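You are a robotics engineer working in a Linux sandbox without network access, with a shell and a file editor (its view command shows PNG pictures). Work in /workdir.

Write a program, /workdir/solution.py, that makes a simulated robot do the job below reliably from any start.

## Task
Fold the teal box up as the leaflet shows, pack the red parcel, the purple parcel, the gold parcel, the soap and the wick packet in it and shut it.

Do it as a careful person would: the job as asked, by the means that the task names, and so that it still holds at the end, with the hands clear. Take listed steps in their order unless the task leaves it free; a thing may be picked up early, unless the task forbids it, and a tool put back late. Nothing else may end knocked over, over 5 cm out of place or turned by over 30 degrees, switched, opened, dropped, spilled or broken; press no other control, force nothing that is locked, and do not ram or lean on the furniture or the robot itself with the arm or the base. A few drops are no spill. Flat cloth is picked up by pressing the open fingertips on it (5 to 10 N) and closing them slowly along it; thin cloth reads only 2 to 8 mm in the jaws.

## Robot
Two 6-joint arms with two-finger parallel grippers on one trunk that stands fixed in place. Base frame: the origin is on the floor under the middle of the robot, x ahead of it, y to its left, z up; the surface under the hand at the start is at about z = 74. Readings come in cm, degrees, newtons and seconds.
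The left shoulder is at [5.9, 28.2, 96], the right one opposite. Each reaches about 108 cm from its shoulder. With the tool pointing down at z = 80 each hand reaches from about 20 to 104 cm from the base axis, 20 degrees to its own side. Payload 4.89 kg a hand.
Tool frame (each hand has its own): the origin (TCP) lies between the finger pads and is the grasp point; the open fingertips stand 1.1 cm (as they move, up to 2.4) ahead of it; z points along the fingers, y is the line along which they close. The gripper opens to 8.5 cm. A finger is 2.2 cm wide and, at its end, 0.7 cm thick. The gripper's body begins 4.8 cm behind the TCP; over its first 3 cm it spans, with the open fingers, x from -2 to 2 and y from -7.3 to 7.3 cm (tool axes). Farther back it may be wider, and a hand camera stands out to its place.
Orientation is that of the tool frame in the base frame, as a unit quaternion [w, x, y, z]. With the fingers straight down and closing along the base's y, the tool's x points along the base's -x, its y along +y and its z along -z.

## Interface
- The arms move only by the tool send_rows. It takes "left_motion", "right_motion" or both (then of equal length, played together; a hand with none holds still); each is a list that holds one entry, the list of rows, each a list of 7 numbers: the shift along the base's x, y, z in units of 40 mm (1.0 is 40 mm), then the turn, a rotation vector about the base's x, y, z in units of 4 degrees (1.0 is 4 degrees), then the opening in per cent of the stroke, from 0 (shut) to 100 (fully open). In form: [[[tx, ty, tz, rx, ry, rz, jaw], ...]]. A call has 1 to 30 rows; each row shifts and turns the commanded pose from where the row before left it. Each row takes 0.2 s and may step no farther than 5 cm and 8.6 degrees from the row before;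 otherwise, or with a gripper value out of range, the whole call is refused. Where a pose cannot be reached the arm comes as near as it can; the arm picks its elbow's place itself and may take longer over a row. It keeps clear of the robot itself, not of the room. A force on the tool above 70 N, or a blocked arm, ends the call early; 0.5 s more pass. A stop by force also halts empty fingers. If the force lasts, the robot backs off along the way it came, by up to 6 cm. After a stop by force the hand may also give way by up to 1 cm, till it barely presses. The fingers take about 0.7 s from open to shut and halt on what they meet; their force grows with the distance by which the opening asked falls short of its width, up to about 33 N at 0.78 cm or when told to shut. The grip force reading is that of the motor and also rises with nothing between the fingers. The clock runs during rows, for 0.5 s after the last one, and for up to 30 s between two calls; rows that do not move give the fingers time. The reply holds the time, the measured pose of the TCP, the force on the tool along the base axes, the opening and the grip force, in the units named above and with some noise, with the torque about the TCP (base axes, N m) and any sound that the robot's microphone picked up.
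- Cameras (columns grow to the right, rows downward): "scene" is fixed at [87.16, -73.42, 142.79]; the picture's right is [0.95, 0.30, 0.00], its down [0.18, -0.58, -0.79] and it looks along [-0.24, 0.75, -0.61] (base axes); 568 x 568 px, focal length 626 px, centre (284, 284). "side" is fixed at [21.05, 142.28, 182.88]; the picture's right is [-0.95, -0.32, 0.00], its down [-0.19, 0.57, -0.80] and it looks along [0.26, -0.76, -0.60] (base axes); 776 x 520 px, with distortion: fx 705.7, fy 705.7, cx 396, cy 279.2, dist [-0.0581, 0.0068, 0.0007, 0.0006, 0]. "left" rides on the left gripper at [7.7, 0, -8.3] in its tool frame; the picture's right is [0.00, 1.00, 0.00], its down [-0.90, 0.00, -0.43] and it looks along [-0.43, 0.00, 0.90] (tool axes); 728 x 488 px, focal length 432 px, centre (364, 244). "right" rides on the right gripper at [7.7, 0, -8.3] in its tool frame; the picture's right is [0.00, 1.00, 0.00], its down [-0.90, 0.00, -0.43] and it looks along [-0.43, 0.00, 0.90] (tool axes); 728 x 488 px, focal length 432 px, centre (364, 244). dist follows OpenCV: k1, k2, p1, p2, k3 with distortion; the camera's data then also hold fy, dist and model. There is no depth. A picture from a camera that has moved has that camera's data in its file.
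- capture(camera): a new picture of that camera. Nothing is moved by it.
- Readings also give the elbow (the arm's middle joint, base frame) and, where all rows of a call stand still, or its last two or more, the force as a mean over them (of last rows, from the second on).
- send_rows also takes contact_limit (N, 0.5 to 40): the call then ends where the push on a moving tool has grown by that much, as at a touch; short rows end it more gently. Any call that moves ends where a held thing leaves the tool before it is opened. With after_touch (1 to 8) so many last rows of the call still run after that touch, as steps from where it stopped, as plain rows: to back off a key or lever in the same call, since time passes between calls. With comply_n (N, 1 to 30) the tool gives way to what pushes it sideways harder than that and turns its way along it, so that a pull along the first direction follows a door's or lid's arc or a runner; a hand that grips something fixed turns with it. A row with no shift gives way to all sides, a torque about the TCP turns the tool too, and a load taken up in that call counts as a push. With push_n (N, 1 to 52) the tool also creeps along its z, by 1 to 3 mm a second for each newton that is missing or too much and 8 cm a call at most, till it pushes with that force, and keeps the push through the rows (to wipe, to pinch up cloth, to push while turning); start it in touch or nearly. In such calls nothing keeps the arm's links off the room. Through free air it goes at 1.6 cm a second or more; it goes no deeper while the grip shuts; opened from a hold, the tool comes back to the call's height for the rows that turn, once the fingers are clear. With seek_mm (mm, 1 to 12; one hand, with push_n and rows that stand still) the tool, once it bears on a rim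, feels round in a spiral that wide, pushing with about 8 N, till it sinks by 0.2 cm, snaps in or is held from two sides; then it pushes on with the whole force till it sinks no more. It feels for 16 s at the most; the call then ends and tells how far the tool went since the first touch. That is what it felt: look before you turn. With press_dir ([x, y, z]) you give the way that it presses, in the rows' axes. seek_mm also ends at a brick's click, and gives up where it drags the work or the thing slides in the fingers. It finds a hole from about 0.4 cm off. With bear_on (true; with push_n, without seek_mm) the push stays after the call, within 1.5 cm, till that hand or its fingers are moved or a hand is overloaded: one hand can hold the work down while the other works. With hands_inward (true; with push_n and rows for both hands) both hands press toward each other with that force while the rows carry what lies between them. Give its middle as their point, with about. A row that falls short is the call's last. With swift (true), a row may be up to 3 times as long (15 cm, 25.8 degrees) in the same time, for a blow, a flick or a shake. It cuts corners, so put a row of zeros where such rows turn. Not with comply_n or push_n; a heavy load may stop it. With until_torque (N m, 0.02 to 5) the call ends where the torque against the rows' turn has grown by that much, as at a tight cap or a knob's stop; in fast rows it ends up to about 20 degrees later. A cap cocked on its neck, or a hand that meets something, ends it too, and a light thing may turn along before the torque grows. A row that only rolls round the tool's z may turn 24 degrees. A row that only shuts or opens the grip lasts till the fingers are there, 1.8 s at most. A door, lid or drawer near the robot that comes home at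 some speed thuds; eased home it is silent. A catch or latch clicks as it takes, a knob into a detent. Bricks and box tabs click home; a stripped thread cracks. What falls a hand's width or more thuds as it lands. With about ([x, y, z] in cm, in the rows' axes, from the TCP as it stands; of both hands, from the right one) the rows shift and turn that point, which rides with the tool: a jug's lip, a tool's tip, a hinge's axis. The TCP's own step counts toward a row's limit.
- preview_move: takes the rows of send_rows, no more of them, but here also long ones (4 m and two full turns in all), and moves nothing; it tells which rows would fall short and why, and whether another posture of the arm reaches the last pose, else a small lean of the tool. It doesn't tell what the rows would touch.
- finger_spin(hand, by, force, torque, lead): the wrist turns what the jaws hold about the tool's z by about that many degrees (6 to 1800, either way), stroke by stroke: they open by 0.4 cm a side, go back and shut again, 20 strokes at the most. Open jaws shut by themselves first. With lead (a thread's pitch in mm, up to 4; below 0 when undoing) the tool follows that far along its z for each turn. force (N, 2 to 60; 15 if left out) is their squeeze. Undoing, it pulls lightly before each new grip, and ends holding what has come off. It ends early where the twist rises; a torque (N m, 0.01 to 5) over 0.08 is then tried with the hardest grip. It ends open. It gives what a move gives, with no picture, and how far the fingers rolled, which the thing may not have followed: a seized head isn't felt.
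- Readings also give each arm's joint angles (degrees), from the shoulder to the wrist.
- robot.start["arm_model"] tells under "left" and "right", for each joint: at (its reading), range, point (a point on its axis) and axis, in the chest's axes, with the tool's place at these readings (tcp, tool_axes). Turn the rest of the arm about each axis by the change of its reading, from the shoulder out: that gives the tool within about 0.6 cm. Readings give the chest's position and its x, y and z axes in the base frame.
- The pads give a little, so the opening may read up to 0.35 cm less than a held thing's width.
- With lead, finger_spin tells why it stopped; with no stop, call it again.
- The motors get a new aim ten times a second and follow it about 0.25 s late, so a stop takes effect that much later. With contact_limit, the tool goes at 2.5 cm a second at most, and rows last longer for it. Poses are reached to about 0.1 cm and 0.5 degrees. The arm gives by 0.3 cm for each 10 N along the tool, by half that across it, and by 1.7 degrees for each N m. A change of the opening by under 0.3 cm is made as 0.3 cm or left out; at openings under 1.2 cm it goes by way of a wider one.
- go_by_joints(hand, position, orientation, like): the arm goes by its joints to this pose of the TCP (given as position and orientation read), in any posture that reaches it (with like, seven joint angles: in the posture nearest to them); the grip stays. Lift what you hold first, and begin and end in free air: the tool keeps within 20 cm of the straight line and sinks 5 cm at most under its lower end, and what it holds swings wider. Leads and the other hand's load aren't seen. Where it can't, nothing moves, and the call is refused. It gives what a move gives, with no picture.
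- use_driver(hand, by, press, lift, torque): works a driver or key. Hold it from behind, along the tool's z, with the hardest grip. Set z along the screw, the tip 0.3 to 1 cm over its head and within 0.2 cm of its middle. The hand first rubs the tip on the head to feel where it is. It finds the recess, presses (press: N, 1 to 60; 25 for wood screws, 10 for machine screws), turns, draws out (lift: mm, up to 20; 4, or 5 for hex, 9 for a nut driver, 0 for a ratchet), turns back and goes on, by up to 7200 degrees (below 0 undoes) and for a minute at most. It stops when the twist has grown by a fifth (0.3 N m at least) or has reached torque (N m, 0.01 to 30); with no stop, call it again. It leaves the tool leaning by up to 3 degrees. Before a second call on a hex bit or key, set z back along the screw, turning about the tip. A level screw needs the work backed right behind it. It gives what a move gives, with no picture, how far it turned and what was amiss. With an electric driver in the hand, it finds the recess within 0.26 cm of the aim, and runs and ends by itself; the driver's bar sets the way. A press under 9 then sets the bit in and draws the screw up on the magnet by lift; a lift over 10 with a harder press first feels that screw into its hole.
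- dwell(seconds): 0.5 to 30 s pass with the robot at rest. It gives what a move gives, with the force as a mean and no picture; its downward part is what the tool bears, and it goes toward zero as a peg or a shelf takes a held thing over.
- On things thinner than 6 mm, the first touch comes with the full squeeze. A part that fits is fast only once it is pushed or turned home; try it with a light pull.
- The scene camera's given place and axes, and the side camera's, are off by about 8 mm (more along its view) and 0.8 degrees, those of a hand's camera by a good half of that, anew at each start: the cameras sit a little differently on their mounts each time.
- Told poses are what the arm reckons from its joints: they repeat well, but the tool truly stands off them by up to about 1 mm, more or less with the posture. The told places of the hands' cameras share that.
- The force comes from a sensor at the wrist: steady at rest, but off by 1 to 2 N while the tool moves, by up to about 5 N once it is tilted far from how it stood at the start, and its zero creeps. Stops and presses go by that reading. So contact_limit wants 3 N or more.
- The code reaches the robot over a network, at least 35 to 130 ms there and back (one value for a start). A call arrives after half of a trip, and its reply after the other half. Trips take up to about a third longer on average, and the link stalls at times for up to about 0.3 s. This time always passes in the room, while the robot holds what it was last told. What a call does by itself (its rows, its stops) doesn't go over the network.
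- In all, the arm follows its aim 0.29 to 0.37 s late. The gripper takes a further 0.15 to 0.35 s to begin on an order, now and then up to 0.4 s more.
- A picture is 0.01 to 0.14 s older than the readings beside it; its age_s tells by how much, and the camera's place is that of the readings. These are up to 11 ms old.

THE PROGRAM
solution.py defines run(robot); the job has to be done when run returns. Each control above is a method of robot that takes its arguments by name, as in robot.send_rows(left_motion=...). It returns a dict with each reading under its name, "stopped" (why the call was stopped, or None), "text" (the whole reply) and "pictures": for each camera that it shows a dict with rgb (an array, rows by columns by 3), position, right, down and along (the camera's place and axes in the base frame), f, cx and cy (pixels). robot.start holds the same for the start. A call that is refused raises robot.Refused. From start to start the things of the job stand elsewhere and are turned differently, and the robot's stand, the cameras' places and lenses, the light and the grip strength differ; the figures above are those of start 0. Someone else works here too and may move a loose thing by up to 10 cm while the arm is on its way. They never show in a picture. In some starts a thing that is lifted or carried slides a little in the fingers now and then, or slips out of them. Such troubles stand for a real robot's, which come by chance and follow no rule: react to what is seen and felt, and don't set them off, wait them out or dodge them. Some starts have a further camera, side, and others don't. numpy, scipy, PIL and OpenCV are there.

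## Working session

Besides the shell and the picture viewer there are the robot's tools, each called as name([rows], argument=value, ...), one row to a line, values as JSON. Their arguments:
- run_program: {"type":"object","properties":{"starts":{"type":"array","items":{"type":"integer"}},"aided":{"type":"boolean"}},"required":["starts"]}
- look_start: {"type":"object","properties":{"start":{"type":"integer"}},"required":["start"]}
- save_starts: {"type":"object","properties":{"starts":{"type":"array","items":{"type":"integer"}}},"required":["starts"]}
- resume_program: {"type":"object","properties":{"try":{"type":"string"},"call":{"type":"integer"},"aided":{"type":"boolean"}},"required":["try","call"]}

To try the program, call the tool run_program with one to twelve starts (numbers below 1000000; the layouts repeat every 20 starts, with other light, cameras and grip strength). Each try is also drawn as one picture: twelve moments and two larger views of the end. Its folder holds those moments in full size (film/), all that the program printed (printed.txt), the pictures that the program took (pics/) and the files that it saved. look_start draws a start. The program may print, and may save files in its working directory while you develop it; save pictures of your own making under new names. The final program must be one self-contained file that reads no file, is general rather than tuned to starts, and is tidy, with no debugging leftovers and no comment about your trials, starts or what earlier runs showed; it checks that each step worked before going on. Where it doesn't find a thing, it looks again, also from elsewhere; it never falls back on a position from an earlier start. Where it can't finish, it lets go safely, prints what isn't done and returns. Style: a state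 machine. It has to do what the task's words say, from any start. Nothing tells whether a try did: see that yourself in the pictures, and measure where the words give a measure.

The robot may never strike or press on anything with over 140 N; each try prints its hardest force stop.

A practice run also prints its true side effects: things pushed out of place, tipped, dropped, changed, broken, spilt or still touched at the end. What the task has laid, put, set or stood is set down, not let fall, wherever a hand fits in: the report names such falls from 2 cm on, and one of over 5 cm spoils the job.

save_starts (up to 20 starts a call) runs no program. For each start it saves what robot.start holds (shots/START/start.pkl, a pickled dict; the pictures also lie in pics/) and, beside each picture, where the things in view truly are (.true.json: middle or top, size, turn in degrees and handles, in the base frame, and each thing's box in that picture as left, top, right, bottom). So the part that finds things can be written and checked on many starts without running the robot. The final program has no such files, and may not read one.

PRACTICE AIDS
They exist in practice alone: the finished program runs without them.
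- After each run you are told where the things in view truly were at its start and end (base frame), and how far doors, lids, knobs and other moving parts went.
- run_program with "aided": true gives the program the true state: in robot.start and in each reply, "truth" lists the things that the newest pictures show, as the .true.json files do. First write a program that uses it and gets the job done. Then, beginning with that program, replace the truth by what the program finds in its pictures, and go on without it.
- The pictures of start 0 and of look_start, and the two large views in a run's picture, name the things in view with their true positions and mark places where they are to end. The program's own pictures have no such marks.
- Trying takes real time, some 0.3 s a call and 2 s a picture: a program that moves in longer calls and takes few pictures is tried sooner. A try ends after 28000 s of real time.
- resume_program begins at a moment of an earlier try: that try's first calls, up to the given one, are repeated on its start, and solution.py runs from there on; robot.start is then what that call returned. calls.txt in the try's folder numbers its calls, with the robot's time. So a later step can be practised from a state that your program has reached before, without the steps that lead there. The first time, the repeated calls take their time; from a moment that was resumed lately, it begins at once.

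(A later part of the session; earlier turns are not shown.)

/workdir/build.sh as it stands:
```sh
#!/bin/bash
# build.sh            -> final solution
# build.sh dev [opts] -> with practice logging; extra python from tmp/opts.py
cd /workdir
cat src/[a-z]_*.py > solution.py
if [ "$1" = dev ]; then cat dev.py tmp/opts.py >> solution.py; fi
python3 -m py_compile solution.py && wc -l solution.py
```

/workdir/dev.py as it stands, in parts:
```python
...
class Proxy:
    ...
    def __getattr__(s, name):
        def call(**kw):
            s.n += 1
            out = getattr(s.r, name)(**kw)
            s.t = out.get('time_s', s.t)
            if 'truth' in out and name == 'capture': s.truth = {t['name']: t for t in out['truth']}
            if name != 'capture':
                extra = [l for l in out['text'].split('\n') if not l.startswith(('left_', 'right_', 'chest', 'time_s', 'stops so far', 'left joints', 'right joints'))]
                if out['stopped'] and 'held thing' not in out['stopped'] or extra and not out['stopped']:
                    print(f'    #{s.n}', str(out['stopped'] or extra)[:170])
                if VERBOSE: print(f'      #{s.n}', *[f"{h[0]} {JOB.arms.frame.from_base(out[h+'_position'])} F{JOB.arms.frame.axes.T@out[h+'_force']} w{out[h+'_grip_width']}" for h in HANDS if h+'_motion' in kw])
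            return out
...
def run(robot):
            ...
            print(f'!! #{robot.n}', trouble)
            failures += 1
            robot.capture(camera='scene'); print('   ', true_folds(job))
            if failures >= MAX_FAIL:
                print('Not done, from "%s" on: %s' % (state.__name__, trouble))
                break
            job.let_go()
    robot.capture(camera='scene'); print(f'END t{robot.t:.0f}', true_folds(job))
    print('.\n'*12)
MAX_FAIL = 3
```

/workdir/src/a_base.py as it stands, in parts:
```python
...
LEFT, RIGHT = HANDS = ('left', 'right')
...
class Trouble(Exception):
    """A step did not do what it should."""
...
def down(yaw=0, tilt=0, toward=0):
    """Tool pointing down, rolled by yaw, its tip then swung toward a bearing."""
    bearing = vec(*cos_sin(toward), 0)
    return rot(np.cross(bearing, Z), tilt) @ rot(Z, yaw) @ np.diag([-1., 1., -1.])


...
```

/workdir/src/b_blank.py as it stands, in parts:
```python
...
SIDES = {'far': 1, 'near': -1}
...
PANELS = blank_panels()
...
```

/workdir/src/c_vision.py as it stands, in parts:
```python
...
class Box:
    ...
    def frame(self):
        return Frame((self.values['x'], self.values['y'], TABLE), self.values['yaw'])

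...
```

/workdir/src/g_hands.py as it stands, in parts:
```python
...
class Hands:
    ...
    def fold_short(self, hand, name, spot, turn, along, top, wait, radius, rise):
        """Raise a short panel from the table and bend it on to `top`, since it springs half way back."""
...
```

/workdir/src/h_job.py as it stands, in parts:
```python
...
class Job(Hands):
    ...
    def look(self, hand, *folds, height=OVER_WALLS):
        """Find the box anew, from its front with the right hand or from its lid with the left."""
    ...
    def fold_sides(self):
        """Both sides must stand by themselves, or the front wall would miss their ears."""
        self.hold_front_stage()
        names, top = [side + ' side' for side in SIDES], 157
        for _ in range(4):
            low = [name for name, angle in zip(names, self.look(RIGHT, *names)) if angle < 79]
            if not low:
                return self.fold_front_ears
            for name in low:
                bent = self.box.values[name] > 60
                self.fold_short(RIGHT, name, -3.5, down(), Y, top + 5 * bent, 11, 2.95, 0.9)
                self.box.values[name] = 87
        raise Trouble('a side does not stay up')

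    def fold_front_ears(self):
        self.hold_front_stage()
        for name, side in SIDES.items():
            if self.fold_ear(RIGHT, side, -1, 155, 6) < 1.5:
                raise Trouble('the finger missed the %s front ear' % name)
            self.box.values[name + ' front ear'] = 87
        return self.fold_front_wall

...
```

```bash
cd /workdir && cat src/c_vision.py src/d_items.py src/e_room.py; cat tmp/opts.py
```

```text
# ----------------------------------------------------------------------- seeing

def is_teal(rgb):
    red, green, blue = cv2.split(rgb)
    return (red < 0.7 * green) & (blue > 0.8 * green) & (blue < 1.22 * green) & (green - red > 12)


def warm_tones(rgb):
    """Yellow to white pixels, how pale each is, and how pale the wood is."""
    red, green, blue = cv2.split(rgb)
    warm = (green > 0.5 * red) & (green < 1.05 * red) & (blue < 0.95 * green) & (red > 35)
    paleness = blue / (red + 1)
    return warm, paleness, np.median(paleness[warm]) if warm.any() else 0.7


def is_wood(rgb):
    warm, paleness, wood = warm_tones(rgb)
    return warm & (paleness > 0.65 * wood) & (paleness < (1 + wood) / 2)


class Picture:
    """A picture and its camera; `mount` is the shift and turn by which the camera's told place is off."""

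    def __init__(self, data, mount):
        self.rgb = cv2.GaussianBlur(np.asarray(data['rgb'], np.float32), (0, 0), 0.8)
        self.position = np.array(data['position'], float)
        self.axes = np.array([data['right'], data['down'], data['along']], float)
        self.focal, self.centre, self.mount = data['f'], vec(data['cx'], data['cy']) - 0.5, mount
        self.size = self.rgb.shape[:2]
        self.teal, self.wood = is_teal(self.rgb), is_wood(self.rgb)
        self.votes = np.where(self.teal, 1, np.where(self.wood, -1, -0.2)).astype(np.float32)

    def pose(self):
        turn = Rotation.from_rotvec(self.mount[3:], degrees=True).as_matrix()
        return self.position + self.mount[:3] @ self.axes, turn.T @ self.axes

    def project(self, points):
        position, axes = self.pose()
        local = (points - position) @ axes.T
        return self.centre + self.focal * local[..., :2] / np.maximum(local[..., 2:], 1)

    def on_level(self, pixels, height):
        """Where the rays through the pixels reach that height."""
        position, axes = self.pose()
        flat = (np.asarray(pixels, float) - self.centre) / self.focal
        rays = flat @ axes[:2] + axes[2]
        return position + rays * (height - position[2]) / np.minimum(rays[..., 2:], -0.05)

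    def shows(self, pixels, margin):
        return np.all((pixels >= margin) & (pixels < vec(*self.size[::-1]) - margin), axis=-1)


def sample(image, pixels):
    """The image's values at a table of pixels; zero outside it."""
    pixels = np.asarray(pixels, np.float32)
    return cv2.remap(np.asarray(image, np.float32), pixels[..., 0], pixels[..., 1], cv2.INTER_LINEAR)


def rim_points(spacing=0.5):
    """Pairs of points, low and high, along the rims of all panels: panel, place, and the way the rim runs."""
    points = []
    for name, panel in PANELS.items():
        for start, end in zip(panel.outline, np.roll(panel.outline, -1, axis=0)):
            count = int(np.linalg.norm(end - start) / spacing)
            points += [(name, [*(start + (end - start) * (k + 0.5) / count), height], [*unit(end - start), 0])
                       for k in range(count) for height in (0, CARD)]
    return map(np.array, zip(*points))


def face_points(spacing=2.3):
    """Points spread evenly over all panels: panel and place."""
    points = [(name, (u, v, CARD)) for name, panel in PANELS.items()
              for u in np.arange(-7, 8) * spacing for v in np.arange(-20, 39, spacing)
              if cv2.pointPolygonTest(np.float32(panel.outline), (u, v), False) > 0]
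    return map(np.array, zip(*points))


RIM_PANELS, RIM_PLACES, RIM_WAYS = rim_points()
FACE_PANELS, FACE_PLACES = face_points()


class Box:
    """Where the box stands and how far its panels are folded."""

    def __init__(self, x, y):
        self.values = {'x': x, 'y': y, 'yaw': 0.0, **dict.fromkeys(PANELS, 0.0)}

    def frame(self):
        return Frame((self.values['x'], self.values['y'], TABLE), self.values['yaw'])

    def folded(self, names, points):
        """Box-frame places of points that are given on the flat blank."""
        folded = np.zeros_like(points)
        for name, (turn, shift) in panel_poses(self.values).items():
            folded[names == name] = points[names == name] @ turn.T + shift
        return folded

    def corners(self, heights=(0, CARD / 2, CARD)):
        """Base-frame corners of every panel, layer by layer."""
        frame, poses = self.frame(), panel_poses(self.values)
        return [frame.to_base(np.insert(panel.outline, 2, height, axis=1) @ poses[name][0].T + poses[name][1])
                for name, panel in PANELS.items() for height in heights]

    def silhouette(self, picture):
        mask = np.zeros(picture.size, np.uint8)
        for corners in self.corners():
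            cv2.fillPoly(mask, [np.int32(np.round(picture.project(corners) * 8))], 1, shift=3)
        return cv2.morphologyEx(mask, cv2.MORPH_CLOSE, np.ones((3, 3), np.uint8))

    def search(self, pictures, span, swing):
        """Shift and turn the box, by up to span and swing, to where it covers the most teal."""
        faces = self.folded(FACE_PANELS, FACE_PLACES)
        for span, step, swing, turn in ((span, 2, swing, 6), (3, 0.6, 6, 1.5)):
            steps = np.arange(-span, span + 0.1, step)
            origins = self.frame().origin + np.array([(x, y, 0) for x in steps for y in steps])
            options = []
            for yaw in self.values['yaw'] + np.arange(-swing, swing + 0.1, turn):
                points = origins[:, None] + faces @ rot(Z, yaw).T
                scores = sum(sample(picture.votes, picture.project(points)).sum(axis=1) for picture in pictures)
                options.append((scores.max(), *origins[scores.argmax()][:2], yaw))
            self.values.update(zip(('x', 'y', 'yaw'), max(options)[1:]))

    def scan(self, pictures, name):
        """Set one fold to the angle at which the box covers the most teal; if in doubt, leave it."""
        def score(angle):
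            self.values[name] = angle
            cover = sum(np.sum(self.silhouette(picture) * picture.votes) for picture in pictures)
            return cover - 6 * abs(angle - expected)

        expected = self.values[name]
        self.values[name] = max([expected, *range(0, 121, 10)], key=score)

    def outline_matches(self, picture, reach):
        """Rim points on the silhouette, their normals, the teal edges along these, and how many are in view."""
        frame = self.frame()
        pixels = picture.project(frame.to_base(self.folded(RIM_PANELS, RIM_PLACES)))
        ways = picture.project(frame.to_base(self.folded(RIM_PANELS, RIM_PLACES + 0.1 * RIM_WAYS))) - pixels
        normals = ways[:, ::-1] * (1, -1) / (np.linalg.norm(ways, axis=1, keepdims=True) + 1e-9)

        def along(image, offsets):
            return sample(image, pixels[:, None] + normals[:, None] * offsets[..., None])

        silhouette = self.silhouette(picture)
        normals *= np.where(np.diff(along(silhouette, vec(-3, 3))) > 0, -1, 1)
        cover = along(silhouette, vec(-6, -3, 2.5, 5, 8))
        twins = pixels.reshape(-1, 2, 2)[:, ::-1].reshape(-1, 2)
        outermost = np.sum((pixels - twins) * normals, axis=1) >= 0
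        hidden = along(picture.teal | picture.wood, vec(-6, -4)).max(axis=1) < 0.5
        in_view = (np.all(cover[:, :2] > 0.9, axis=1) & np.all(cover[:, 2:] < 0.1, axis=1)
                   & outermost & ~hidden & picture.shows(pixels, 8))

        offsets = np.arange(-reach - 4, reach + 5.0)
        runs = np.lib.stride_tricks.sliding_window_view(along(picture.teal, offsets) > 0.5, 8, axis=1)
        ends = np.where(runs[..., :4].all(axis=2) & ~runs[..., 4:].any(axis=2), offsets[3:-4] + 0.5, np.inf)
        nearest = ends[np.arange(len(ends)), np.abs(ends).argmin(axis=1)]
        found = in_view & np.isfinite(nearest)
        nearest = np.where(found, nearest, 0)

        colours = along(picture.rgb, nearest[:, None] + np.arange(-4, 5.0))
        contrast = colours[:, :1] - colours[:, -1:]
        inside = np.sum((colours - colours[:, -1:]) * contrast, axis=2) / (np.sum(contrast ** 2, axis=2) + 1e-6)
        edges = pixels + normals * (nearest + np.clip(inside, 0, 1).sum(axis=1) - 4.5)[:, None]
        return found, normals[found], edges[found], in_view.sum()

    def fit(self, pictures, folds=(), mounts=()):
        """Move the box, those folds and those mounts till the outline lies on the teal edges; give the share that does."""
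        def misses(state):
            self.values.update(zip(names, state))
            for mount, part in zip(mounts, state[len(names):].reshape(-1, 6)):
                mount[:] = part
            places = self.frame().to_base(self.folded(RIM_PANELS, RIM_PLACES))
            return np.concatenate([np.sum((picture.project(places[found]) - edges) * normals, axis=1)
                                   for picture, (found, normals, edges, _) in zip(pictures, matches)])

        names = ['x', 'y', 'yaw', *folds]
        state = np.concatenate([[self.values[name] for name in names], *mounts])
        expected = np.concatenate([state[:len(names)], np.zeros(6 * len(mounts))])
        stiffness = 1 / vec(0.6, 0.6, 1.5, *[5] * len(folds), *[0.5] * 6 * len(mounts)) ** 2
        for reach in (24, 14, 8, 5, 4):
            matches = [self.outline_matches(picture, reach) for picture in pictures]
            for _ in range(3):
                miss = misses(state)
                slopes = np.array([misses(state + nudge) - miss for nudge in 0.01 * np.eye(len(state))]) / 0.01
                weighted = slopes * 0.2 / (1 + (4 * miss / reach) ** 2) ** 2
                state = state - np.linalg.solve(weighted @ slopes.T + np.diag(stiffness),
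                                                weighted @ miss + stiffness * (state - expected))
            miss = misses(state)
        return np.sum(np.abs(miss) < 2.5) / max(60, sum(match[3] for match in matches))


# -------------------------------------------------------------------- the items

def is_red(rgb):
    red, green, blue = cv2.split(rgb)
    return (red - green > 0.25 * red + 12) & (np.abs(blue - green - 3) < 0.33 * (red - green))


def is_purple(rgb):
    red, green, blue = cv2.split(rgb)
    return (red - green > 0.12 * red + 8) & (blue - green > 0.6 * (red - green))


def is_yellow(rgb):
    warm, paleness, wood = warm_tones(rgb)
    return warm & (paleness < 0.58 * wood)


def is_label(rgb):
    """Thin dark red strokes on a white ground."""
    ground = cv2.morphologyEx(rgb, cv2.MORPH_CLOSE, np.ones((11, 11), np.uint8)) + 1
    red, green, blue = cv2.split(1 - rgb / ground)
    white = (ground.min(axis=2) > 0.82 * ground.max(axis=2)) & (ground[..., 1] > 70)
    return white & (green > 0.08) & (green - red > 0.025) & (np.abs(blue - green) < 0.03 + 0.2 * green)


class Item:
    """A thing to pack.  `shown` is the block that its colour fills: length, width, and depth from its top."""

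    def __init__(self, name, size, colour, slot, squeezed, by_ends=False, shown=None):
        self.name, self.size, self.colour, self.shown = name, size, colour, shown or size
        self.slot, self.squeezed, self.by_ends = vec(*slot, CARD), squeezed, by_ends
        self.width = size[0] if by_ends else size[1]
        self.place, self.yaw = None, 0

    def sightings(self, picture, level=0):
        """Blobs of the item's colour as (misfit, place, yaw), if it stands that far above the table."""
        top, (camera, _) = TABLE + level + self.size[2], picture.pose()
        bearings = np.array([cos_sin(angle) for angle in range(0, 360, 10)])
        rounding = 0.4
        corners = np.array([(x, y) for x in (-1, 1) for y in (-1, 1)]) * (vec(*self.shown[:2]) / 2 - rounding)
        shrink = (camera[2] - top) / (camera[2] - top + self.shown[2])

        def misses(pose, extent):
            x, y, yaw, swell = pose
            upper = (x, y) + corners @ rot(Z, yaw)[:2, :2].T
            lower = camera[:2] + (upper - camera[:2]) * shrink
            return (np.vstack([upper, lower]) @ bearings.T).max(axis=0) + rounding + swell - extent

        gap = int(0.8 * picture.focal / (camera[2] - top)) | 1
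        mask = cv2.morphologyEx(np.uint8(self.colour(picture.rgb)), cv2.MORPH_CLOSE,
                                cv2.getStructuringElement(cv2.MORPH_ELLIPSE, (gap, gap)))
        found = []
        for contour in cv2.findContours(mask, cv2.RETR_EXTERNAL, cv2.CHAIN_APPROX_SIMPLE)[0]:
            hull = np.float32(picture.on_level(cv2.convexHull(contour)[:, 0], top)[:, :2])
            middle, sides, angle = cv2.minAreaRect(hull)
            if 0.35 < sides[0] * sides[1] / (self.shown[0] * self.shown[1]) < 2.5:
                extent = (hull @ bearings.T).max(axis=0)
                best = min((least_squares(misses, vec(*middle, angle + turn, 0), args=(extent,), loss='soft_l1',
                                          f_scale=0.1) for turn in (0, 90)), key=lambda fit: fit.cost)
                x, y, yaw, swell = best.x
                found.append((np.abs(best.fun).mean() + 0.3 * max(0, abs(swell) - 0.2), vec(x, y, TABLE + level), yaw))
        return found

    def footprint(self):
        return Frame(self.place, self.yaw).to_base(
            np.array([(-1, -1, 0), (1, -1, 0), (1, 1, 0), (-1, 1, 0)]) * self.size / 2)


def packing_list():
    parcel, packet = (9.8, 4.8, 3.4), (6.5, 4.0, 3.0)
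    return [Item('red parcel', parcel, is_red, (7, -2.15), 4.72),
            Item('purple parcel', parcel, is_purple, (0, -2.15), 4.72),
            Item('gold parcel', parcel, is_yellow, (-7, -2.15), 4.72),
            Item('soap', packet, is_yellow, (4.5, 5.85), 6.3, by_ends=True),
            Item('wick packet', packet, is_label, (-4.5, 5.85), 6.2, by_ends=True, shown=(6.15, 3.65, 0))]


# ------------------------------------------------------------ room on the table

SHOULDERS = {LEFT: vec(6, 42, 96), RIGHT: vec(6, -42, 96)}
WRIST, REACH = 26, 90


def overreach(hand, tips, turn):
    """By how much the wrist would lie beyond the arm's easy reach (base frame)."""
    return np.linalg.norm(tips - WRIST * turn[:, 2] - SHOULDERS[hand], axis=-1) - REACH


class Room:
    """A plan of the table: where it is, and what stands on it besides the things of the job."""

    CORNER, CELL, SHAPE = vec(10, -110), 0.5, (440, 260)

    def __init__(self, pictures, box, items):
        rows, columns = np.indices(self.SHAPE)
        points = np.dstack([*(self.CORNER[:, None, None] + self.CELL * np.array([columns, rows])),
                            np.full(self.SHAPE, TABLE)])
        wood = np.any([sample(picture.wood, picture.project(points)) > 0.9 for picture in pictures], axis=0)
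        own = self.drawn(box.corners() + [item.footprint() for item in items])
        free = np.uint8(wood | (self.distances(own) < 1.6))
        _, parts = cv2.connectedComponents(cv2.morphologyEx(free, cv2.MORPH_OPEN, np.ones((7, 7), np.uint8)))
        column, row = np.int32(self.cells(box.frame().origin))
        bare = cv2.morphologyEx(np.uint8(wood & (parts == parts[row, column])), cv2.MORPH_OPEN, np.ones((3, 3), np.uint8))
        table = cv2.fillConvexPoly(np.zeros(self.SHAPE, np.uint8), cv2.convexHull(cv2.findNonZero(bare)), 1)
        self.inland = self.distances(table == 0)
        self.fixtures = cv2.morphologyEx(np.uint8((self.inland > 4) & (free == 0)), cv2.MORPH_OPEN,
                                         np.ones((3, 3), np.uint8)) > 0

    def cells(self, points):
        return (points[..., :2] - self.CORNER) / self.CELL

    def drawn(self, outlines):
        mask = np.zeros(self.SHAPE, np.uint8)
        for outline in outlines:
            cv2.fillPoly(mask, [np.int32(np.round(self.cells(outline)))], 1)
        return mask > 0

    def distances(self, mask):
        return cv2.distanceTransform(np.uint8(~mask), cv2.DIST_L2, 5) * self.CELL

    def best_shift(self, box, items, stages):
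        """The shift of the box (base frame) that best gives the stages, the first above all, their reach and room."""
        frame, steps = box.frame(), np.arange(-12, 12.1, 1)
        shifts = np.array([(x, y, 0) for x in steps for y in steps])
        clearance = self.distances(self.fixtures | self.drawn([item.footprint() for item in items]))

        def least(plan, points, share=1.0):
            return sample(plan, self.cells(frame.to_base(points) + share * shifts[:, None])).min(axis=1)

        cost = 0.1 * np.linalg.norm(shifts, axis=1) + 0.3 * shifts.any(axis=1)
        rim = box.folded(RIM_PANELS, RIM_PLACES)[::6]
        for share in (0.25, 0.5, 0.75, 1.0):
            cost += 2 * np.maximum(0, 1.5 - least(clearance, rim[rim[:, 2] < 4], share))
        for stage, weight in zip(stages, (1, 0.3, 0.3)):
            for hand, spot, turn in stage['reach']:
                cost += weight * np.maximum(0, overreach(hand, frame.to_base(spot) + shifts, frame.axes @ turn))
            for start, end in stage['room']:
                cost += weight * 0.7 * np.maximum(0, 3 - least(clearance, np.linspace((*start, 0), (*end, 0), 8)))
            cost += weight * np.maximum(0, 4 - least(self.inland, np.array([(*spot, 0) for spot in stage['support']])))
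        return shifts[cost.argmin()]
MAX_FAIL=1
```

```bash
cd /workdir && ls runs; ls runs/034* | head -40; cat runs/034_start41/printed.txt; nproc
```

```text
002_start1
003_start1
004_start1
005_start1
006_start1
007_start1
008_start1
009_start1
010_start1
011_start1
012_start1
013_start1
014_start1
015_start1
016_start1
017_start1
018_start1
019_start1
020_start1
021_start1
022_start1
023_start1
024_start1
025_start1
026_start1
027_start1
028_start1
029_start1
030_start1
031_start1
032_start1
033_start22
033_start25
033_start31
033_start38
034_start40
034_start41
034_start45
runs/034_start40:
calls.txt
film
film.png
pics
printed.txt
snap_47.txt
snap_9.txt
solution.py

runs/034_start41:
calls.txt
film
film.png
pics
printed.txt
snap_40.txt
snap_9.txt
solution.py

runs/034_start45:
calls.txt
film
film.png
pics
printed.txt
snap_47.txt
snap_9.txt
solution.py
== survey #0 t0
== fold_sides #9 t13
  look#12 r 65.0 -3.2 1.3 q0.99  err[ 0.06 -0.11] -0.3 t0 
  press left [-6.16  1.86 20.41]
  look#18 r 65.1 -3.2 1.3 q1.00 [0. 1.] err[ 0.05 -0.09] -0.3 t0 
  edge -0.02
  edge -0.13
  look#40 r 65.3 -3.3 1.5 q0.72 [91. 95.] err[0.04 0.14] -0.5 t0 fside=87 nside=90 ffear=-13 nfear=-22 fbear=-13 nbear=-22
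== fold_front_ears #40 t107
  ear 1.1
!! #45 the finger missed the far front ear
    fside=83 nside=90 ffear=87 fbear=-13 nbear=-22
Not done, from "fold_front_ears" on: the finger missed the far front ear
END t130 fside=83 nside=90 ffear=87 fbear=-13 nbear=-22
.
.
.
.
.
.
.
.
.
.
.
.

2
```

```bash
cd /workdir && python3 - <<'E'
import re
p='dev.py'; s=open(p).read()
s=s.replace("    print('.\\n'*12)\n","")
s=s.replace("F{JOB.arms.frame.axes.T@out[h+'_force']}","F{JOB.arms.frame.axes.T@np.array(out.get(h+'_mean force') or out[h+'_force'])}")
open(p,'w').write(s)
p='src/c_vision.py'; s=open(p).read()
s=s.replace('''"""Move the box, those folds and those mounts till the outline lies on the teal edges; give the share that does."""''','''"""Move box, folds and mounts till the outline lies on the teal edges; give the share of it that does."""''')
s=s.replace("""        names = ['x', 'y', 'yaw', *folds]
""","""        folds = [name for name in PANELS if name in folds or abs(self.values[name]) > 5]
        names = ['x', 'y', 'yaw', *folds]
""")
open(p,'w').write(s)
p='src/h_job.py'; s=open(p).read()
s=s.replace("""        names, top = [side + ' side' for side in SIDES], 157
        for _ in range(4):
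            low = [name for name, angle in zip(names, self.look(RIGHT, *names)) if angle < 79]
            if not low:
                return self.fold_front_ears
            for name in low:
                bent = self.box.values[name] > 60
                self.fold_short(RIGHT, name, -3.5, down(), Y, top + 5 * bent, 11, 2.95, 0.9)
                self.box.values[name] = 87
""","""        for _ in range(4):
            angles = dict(zip(SIDES, self.look(RIGHT, 'far side', 'near side')))
            low = [side for side in SIDES if angles[side] < 79]
            if not low:
                return self.fold_front_ears
            for side in low:
                self.fold_short(RIGHT, side + ' side', -3.5, down(), Y, 162 if angles[side] > 60 else 157, 11, 2.95, 0.9)
                self.box.values.update({side + ' side': 87, side + ' front ear': -17, side + ' back ear': -17})
""")
s=s.replace("< 1.5:\n                raise Trouble('the finger missed","< -1.5:\n                raise Trouble('the finger missed")
open(p,'w').write(s)
E
cat > snap.sh <<'E'
#!/bin/bash
# snap.sh RUN CALL [python opts...]
f=runs/$1/snap_$2.txt; shift; shift
echo "SNAP='$(cat $f)'" > tmp/opts.py
for o in "$@"; do echo "$o" >> tmp/opts.py; done
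./build.sh dev
E
chmod +x snap.sh; ./snap.sh 034_start41 40 MAX_FAIL=1 VERBOSE=True "STOP_AT='crease_lid'"; head -5 runs/034_start41/calls.txt
```

```text
1273 solution.py
1 2.4 s send_rows
2 2.5 s capture
3 2.6 s capture
4 8.3 s send_rows
5 8.4 s capture
```

resume_program(try="034_start41", call=40, aided=true)

```text
start 41: the program ran to its end; ended at 290 s after 58 calls; force stops 0; side effects: gift pack is still touched; picture: runs/035_start41/film.png
truly, at the start (base frame, cm): teal box middle [65.1, -3.3, 74.1], turned 1.0 degrees; red parcel middle [58.5, -38.3, 75.7], turned -74.0 degrees; teal box inside top [65.1, -3.1, 74.3], turned 1.0 degrees; purple parcel middle [76.4, -32.8, 75.7], turned -113.0 degrees; gold parcel middle [68.7, 54.3, 75.7], turned -157.0 degrees; soap middle [87.5, -40.4, 75.5], turned 32.0 degrees; wick packet middle [83.3, 38.5, 75.5], turned 47.0 degrees; teal box left front ear middle [50.8, -16.4, 74.1], turned to 0.0 degrees (shut 90.0, open 0.0); teal box lid flap middle [64.2, 33.1, 74.1], turned to 0.0 degrees (shut 90.0, open 0.0); teal box lid middle [64.5, 21.5, 74.1], turned to 0.0 degrees (shut 90.0, open 0.0); teal box right lid wing middle [78.1, 22.1, 74.1], turned to 0.0 degrees (shut 90.0, open 0.0); teal box wall top middle [65.5, -18.7, 74.1], turned to -0.0 degrees (shut 90.0, open 0.0); teal box inner wall middle [65.5, -21.4, 74.1], turned to 0.0 degrees (shut 90.0, open 0.0); teal box front wall middle [65.4, -15.9, 74.1], turned to -0.0 degrees (shut 90.0, open 0.0); teal box left side middle [50.5, -3.6, 74.1], turned to 0.0 degrees (shut 90.0, open 0.0); teal box back wall middle [64.8, 9.4, 74.1], turned to -0.0 degrees (shut 90.0, open 0.0)
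truly, at the end (base frame, cm): teal box middle [65.4, -3.3, 74.1], turned 1.0 degrees; red parcel middle [58.5, -38.3, 75.7], turned -74.0 degrees; teal box inside top [65.4, -3.1, 74.3], turned 1.0 degrees; purple parcel middle [76.4, -32.8, 75.7], turned -113.0 degrees; gold parcel middle [68.7, 54.3, 75.7], turned -157.0 degrees; soap middle [87.5, -40.4, 75.5], turned 32.0 degrees; wick packet middle [83.3, 38.5, 75.5], turned 47.0 degrees; teal box left back ear middle [55.8, 6.0, 76.6], turned to 96.6 degrees (shut 90.0, open 0.0); teal box inner wall middle [65.6, -12.8, 76.8], turned to 97.9 degrees (shut 90.0, open 0.0); teal box wall top middle [65.6, -13.2, 79.1], turned to 81.2 degrees (shut 90.0, open 0.0); teal box front wall middle [65.6, -13.5, 76.6], turned to 89.5 degrees (shut 90.0, open 0.0); teal box right side middle [77.6, -3.0, 76.6], turned to 88.8 degrees (shut 90.0, open 0.0); teal box left side middle [53.3, -3.6, 76.6], turned to 89.9 degrees (shut 90.0, open 0.0); teal box right front ear middle [74.9, -12.9, 76.7], turned to 89.6 degrees (shut 90.0, open 0.0); teal box left front ear middle [56.4, -13.4, 76.6], turned to 89.6 degrees (shut 90.0, open 0.0); teal box back wall middle [65.1, 9.3, 74.2], turned to 0.1 degrees (shut 90.0, open 0.0)
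truly, parts that move: teal box left front ear turns from 90 (shut) to 0 (open) degrees: 0 at the start, -43.9 to 148.4 on the way, 89.6 at the end; teal box lid flap turns from 90 (shut) to 0 (open) degrees: 0 at the start, 0 to 0 on the way, 0 at the end; teal box lid turns from 90 (shut) to 0 (open) degrees: 0 at the start, 0 to 0.2 on the way, 0.2 at the end; teal box right lid wing turns from 90 (shut) to 0 (open) degrees: 0 at the start, 0 to 0 on the way, 0 at the end; teal box wall top turns from 90 (shut) to 0 (open) degrees: -0 at the start, -0 to 98.4 on the way, 81.2 at the end; teal box inner wall turns from 90 (shut) to 0 (open) degrees: 0 at the start, 0 to 107.9 on the way, 97.9 at the end; teal box front wall turns from 90 (shut) to 0 (open) degrees: -0 at the start, -0 to 90.5 on the way, 89.5 at the end; teal box left side turns from 90 (shut) to 0 (open) degrees: 0 at the start, 0 to 150.5 on the way, 89.9 at the end
-3.42 -5.89  3.03] F[1.45 2.08 4.46] w0.0 r [ -3.54 -11.86   5.74] F[-1.89 -1.64 -0.06] w0.0
      #68 l [-3.37 -6.3   3.1 ] F[ 2.41 17.76 -1.36] w0.0 r [ -3.45 -11.74   5.87] F[ -2.53 -18.56   2.33] w0.0
      #69 l [-3.37 -7.2   3.49] F[ 1.81 24.42  1.24] w0.0 r [ -3.38 -11.64   5.77] F[ -1.82 -26.25   0.19] w0.0
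      #70 l [-3.3  -7.58  3.48] F[ 0.42 39.19  1.99] w0.0 r [ -3.32 -11.67   5.78] F[ -0.64 -37.96  -0.26] w0.0
      #71 l [-3.54 -4.49  4.08] F[ 1.85 -0.95 -0.44] w0.0 r [ -3.48 -14.78   5.83] F[-1.29  0.03  0.37] w0.0
== seat_front_wall #71 t209
      #72 r [ -0.07 -11.31  19.67] F[-1.44 -0.35  0.26] w0.0
  look#73 r 65.4 -3.3 1.1 q1.00 [91.] err[0.04 0.06] -0.1 t0 fside=89 nside=90 front=90 top=78 inner=101 ffear=90 nfear=90 nbear=-22
      #74 l [-3.47 -8.29  9.19] F[ 1.24 -0.36  0.  ] w0.0 r [ -3.94 -25.99  20.36] F[-1.33 -0.08  0.47] w0.0
    #75 ['heard: click, click']
      #75 l [-3.46 -8.39  7.19] F[-1.13  1.86 11.47] w0.0
      #76 l [-3.54 -8.42 10.19] F[ 0.9  -0.15 -0.83] w0.0
== fold_back_ears #76 t219
      #77 r [ -6.09 -30.04  22.38] F[-0.82  0.11 -0.1 ] w0.0
      #78 l [-0.07 34.36 21.68] F[ 0.04  0.32 -0.07] w0.0
  look#79 l 65.4 -3.2 1.4 q0.90  err[ 0.02 -0.1 ] -0.4 t0 front=90 top=81 inner=98 nfear=90
      #80 r [-0.06 -1.62  7.27] F[-1.65  0.2   0.44] w0.0
      #81 r [-0.02 -1.6   3.34] F[-1.2   0.03  0.1 ] w0.0
      #82 r [ 0.02 -1.59  2.82] F[-7.47 -1.71 22.17] w0.0
  press right [-5.83 -1.91 21.73]
      #83 r [ 0.01 -1.59  2.83] F[-4.43  0.13 29.57] w0.0
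      #84 l [ 0.04 34.36 21.77] F[ 0.03 -0.77 -0.18] w0.0
  look#85 l 65.4 -3.2 1.4 q0.90  err[-0.   -0.07] -0.4 t0 fside=89 nside=90 front=90 top=81 inner=98 ffear=90 nfear=90 fbear=-13
      #86 l [16.85 10.5   8.19] F[ 0.24 -0.12 -0.24] w0.0
      #87 l [16.75 10.62  3.25] F[-0.21 -0.29  0.2 ] w0.0
      #88 l [9.72 6.11 4.68] F[-0.73  0.27  0.06] w0.0
      #89 l [9.67 6.13 4.72] F[-0.4   0.45 -0.31] w0.0
      #90 l [9.67 6.13 4.72] F[-0.38  0.42 -0.32] w0.0
      #91 l [ 9.89 13.79  7.92] F[-0.23 -0.11 -0.47] w0.0
  ear 0.7
      #92 l [-16.77  10.56   8.23] F[ 0.16 -0.06  0.33] w0.0
      #93 l [-16.79  10.62   3.28] F[ 0.39 -0.21 -0.2 ] w0.0
      #94 l [-9.59  6.15  4.74] F[ 0.72  0.51 -0.52] w0.0
      #95 l [-9.58  6.15  4.75] F[ 0.87  0.41 -0.43] w0.0
      #96 l [-9.58  6.15  4.75] F[ 0.9   0.39 -0.36] w0.0
      #97 l [-9.83 13.82  7.95] F[-0.24 -0.22 -0.08] w0.0
  ear 0.8
END t290 fside=89 nside=90 front=90 top=81 inner=98 ffear=90 nfear=90 nbear=97
```

```bash
cd /workdir && head -42 runs/035_start41/printed.txt; ls runs/035_start41/pics | tr '\n' ' '
```

```text
== fold_front_ears #40 t0
      #41 r [ 16.77 -10.58   8.29] F[-0.87 -0.25  0.05] w0.0
      #42 r [ 16.81 -10.65   3.3 ] F[-1.21 -0.37 -0.1 ] w0.0
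      #43 r [ 8.86 -6.77  4.75] F[-2.02 -0.39  0.05] w0.0
      #44 r [ 8.86 -6.78  4.75] F[-2.21 -0.09  0.15] w0.0
      #45 r [  9.92 -13.8    7.94] F[-1.51  0.23 -0.08] w0.0
  ear 1.2
      #46 r [-16.82 -10.61   8.24] F[-0.8   0.18 -0.12] w0.0
      #47 r [-16.8  -10.58   3.26] F[-0.99  0.43 -0.4 ] w0.0
      #48 r [-8.84 -6.71  4.72] F[-0.96 -0.21 -0.07] w0.0
      #49 r [-8.84 -6.71  4.73] F[-0.87 -0.04  0.05] w0.0
      #50 r [ -9.91 -13.74   7.85] F[-0.82 -0.02 -0.2 ] w0.0
  ear 0.0
== fold_front_wall #50 t152
      #51 r [  0.03 -11.35  19.83] F[-1.03  0.39 -0.16] w0.0
  look#52 r 65.3 -3.2 1.3 q0.92 [87. 89.] err[-0.01 -0.02] -0.3 t0 fside=84 nside=85 ffear=86 nfear=87 fbear=-13 nbear=-22
      #53 r [  2.55 -22.47   6.94] F[-0.39  0.07  0.3 ] w2.5
      #54 r [  2.57 -22.53   2.96] F[-0.5   0.01  0.6 ] w2.5
      #55 r [  2.65 -21.63   2.37] F[-0.97 -6.81  3.88] w2.5
      #56 r [  2.15 -21.57   2.73] F[-0.03 -7.45  0.26] w2.5
      #57 r [  1.99 -21.52   2.76] F[ 1.76 -6.3  -0.65] w2.43
  edge -0.05
      #58 r [  2.1  -18.7    8.89] F[-2.36 -2.85 -1.3 ] w2.53
      #59 r [  3.   -10.81  11.53] F[-1.01 -2.44  1.57] w0.0
      #60 r [ 3.05 -6.73  7.9 ] F[-1.7   1.51  8.65] w0.0
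      #61 l [-3.67 -5.08  8.37] F[2.25 6.23 1.9 ] w0.0
      #62 l [-3.42 -5.23  6.77] F[-0.49 10.65  9.07] w0.0
      #63 r [ 3.08 -7.97  9.94] F[-1.1   0.02  0.1 ] w0.0
      #64 r [ -3.48 -13.73   5.79] F[-0.92 -0.35  0.18] w0.0
      #65 r [ -3.54 -11.92   5.81] F[-1.77 -4.46  2.04] w0.0
      #66 l [-3.43 -5.97  3.66] F[1.65 2.54 5.54] w0.0
      #67 l [-3.42 -5.89  3.03] F[1.45 2.08 4.46] w0.0 r [ -3.54 -11.86   5.74] F[-1.89 -1.64 -0.06] w0.0
      #68 l [-3.37 -6.3   3.1 ] F[ 2.41 17.76 -1.36] w0.0 r [ -3.45 -11.74   5.87] F[ -2.53 -18.56   2.33] w0.0
      #69 l [-3.37 -7.2   3.49] F[ 1.81 24.42  1.24] w0.0 r [ -3.38 -11.64   5.77] F[ -1.82 -26.25   0.19] w0.0
      #70 l [-3.3  -7.58  3.48] F[ 0.42 39.19  1.99] w0.0 r [ -3.32 -11.67   5.78] F[ -0.64 -37.96  -0.26] w0.0
      #71 l [-3.54 -4.49  4.08] F[ 1.85 -0.95 -0.44] w0.0 r [ -3.48 -14.78   5.83] F[-1.29  0.03  0.37] w0.0
== seat_front_wall #71 t209
      #72 r [ -0.07 -11.31  19.67] F[-1.44 -0.35  0.26] w0.0
  look#73 r 65.4 -3.3 1.1 q1.00 [91.] err[0.04 0.06] -0.1 t0 fside=89 nside=90 front=90 top=78 inner=101 ffear=90 nfear=90 nbear=-22
      #74 l [-3.47 -8.29  9.19] F[ 1.24 -0.36  0.  ] w0.0 r [ -3.94 -25.99  20.36] F[-1.33 -0.08  0.47] w0.0
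    #75 ['heard: click, click']
      #75 l [-3.46 -8.39  7.19] F[-1.13  1.86 11.47] w0.0
056_right.json 056_right.png 073_right.json 073_right.png 099_right.json 099_right.png 106_left.json 106_left.png 113_left.json 113_left.png 129_scene.json 129_scene.png 
```

View /workdir/runs/035_start41/film.png

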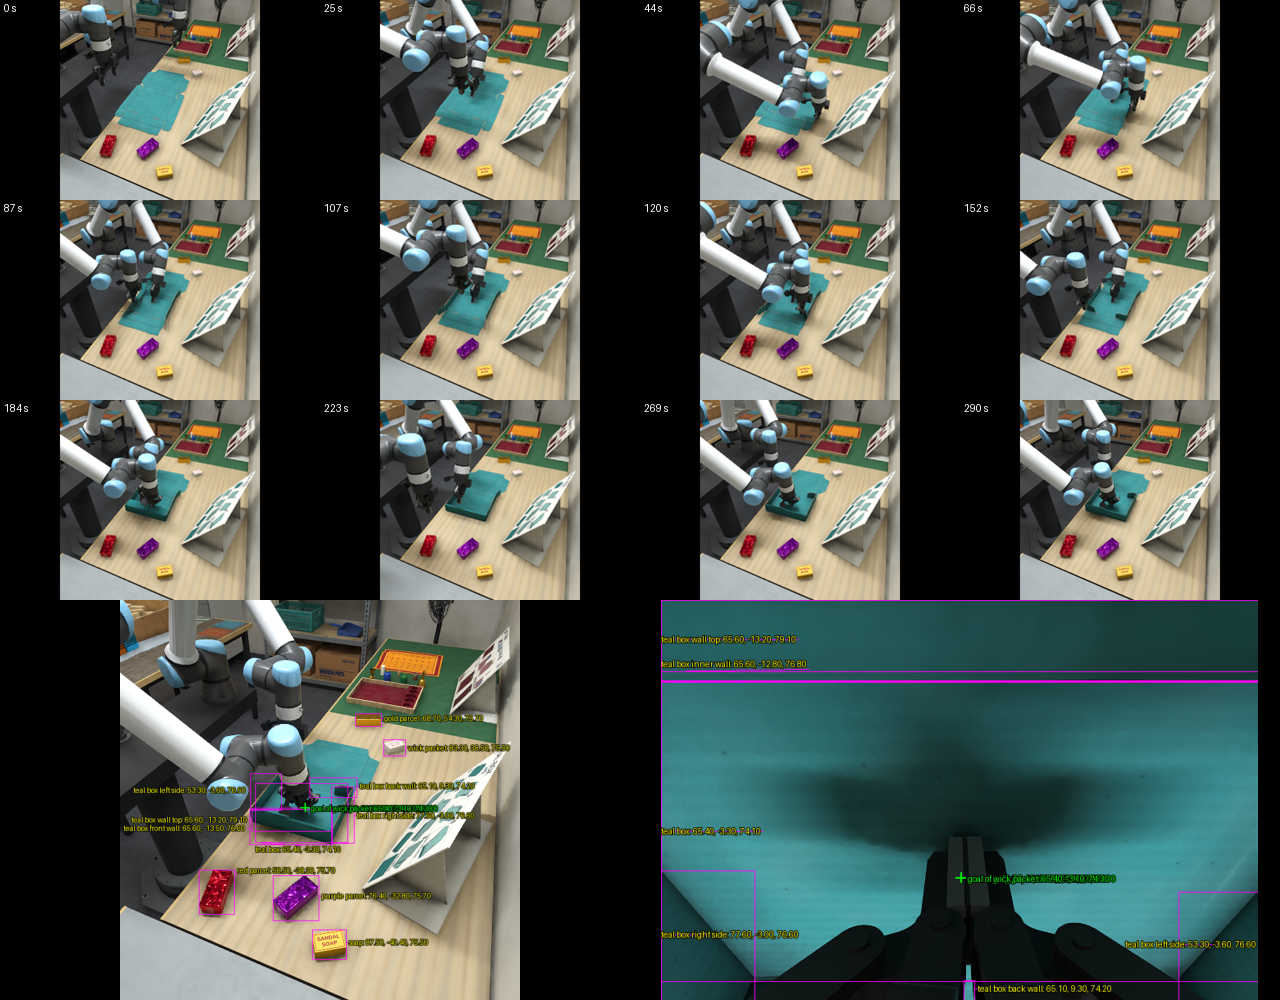

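```bash
cd /workdir && python3 -c "
from PIL import Image
fs=['056_right','073_right','099_right','113_left']
im=Image.new('RGB',(1456,976))
for i,f in enumerate(fs): im.paste(Image.open(f'runs/035_start41/pics/{f}.png').convert('RGB'),((i%2)*728,(i//2)*488))
im.save('tmp/s.png')"
```

```text
(no output)
```

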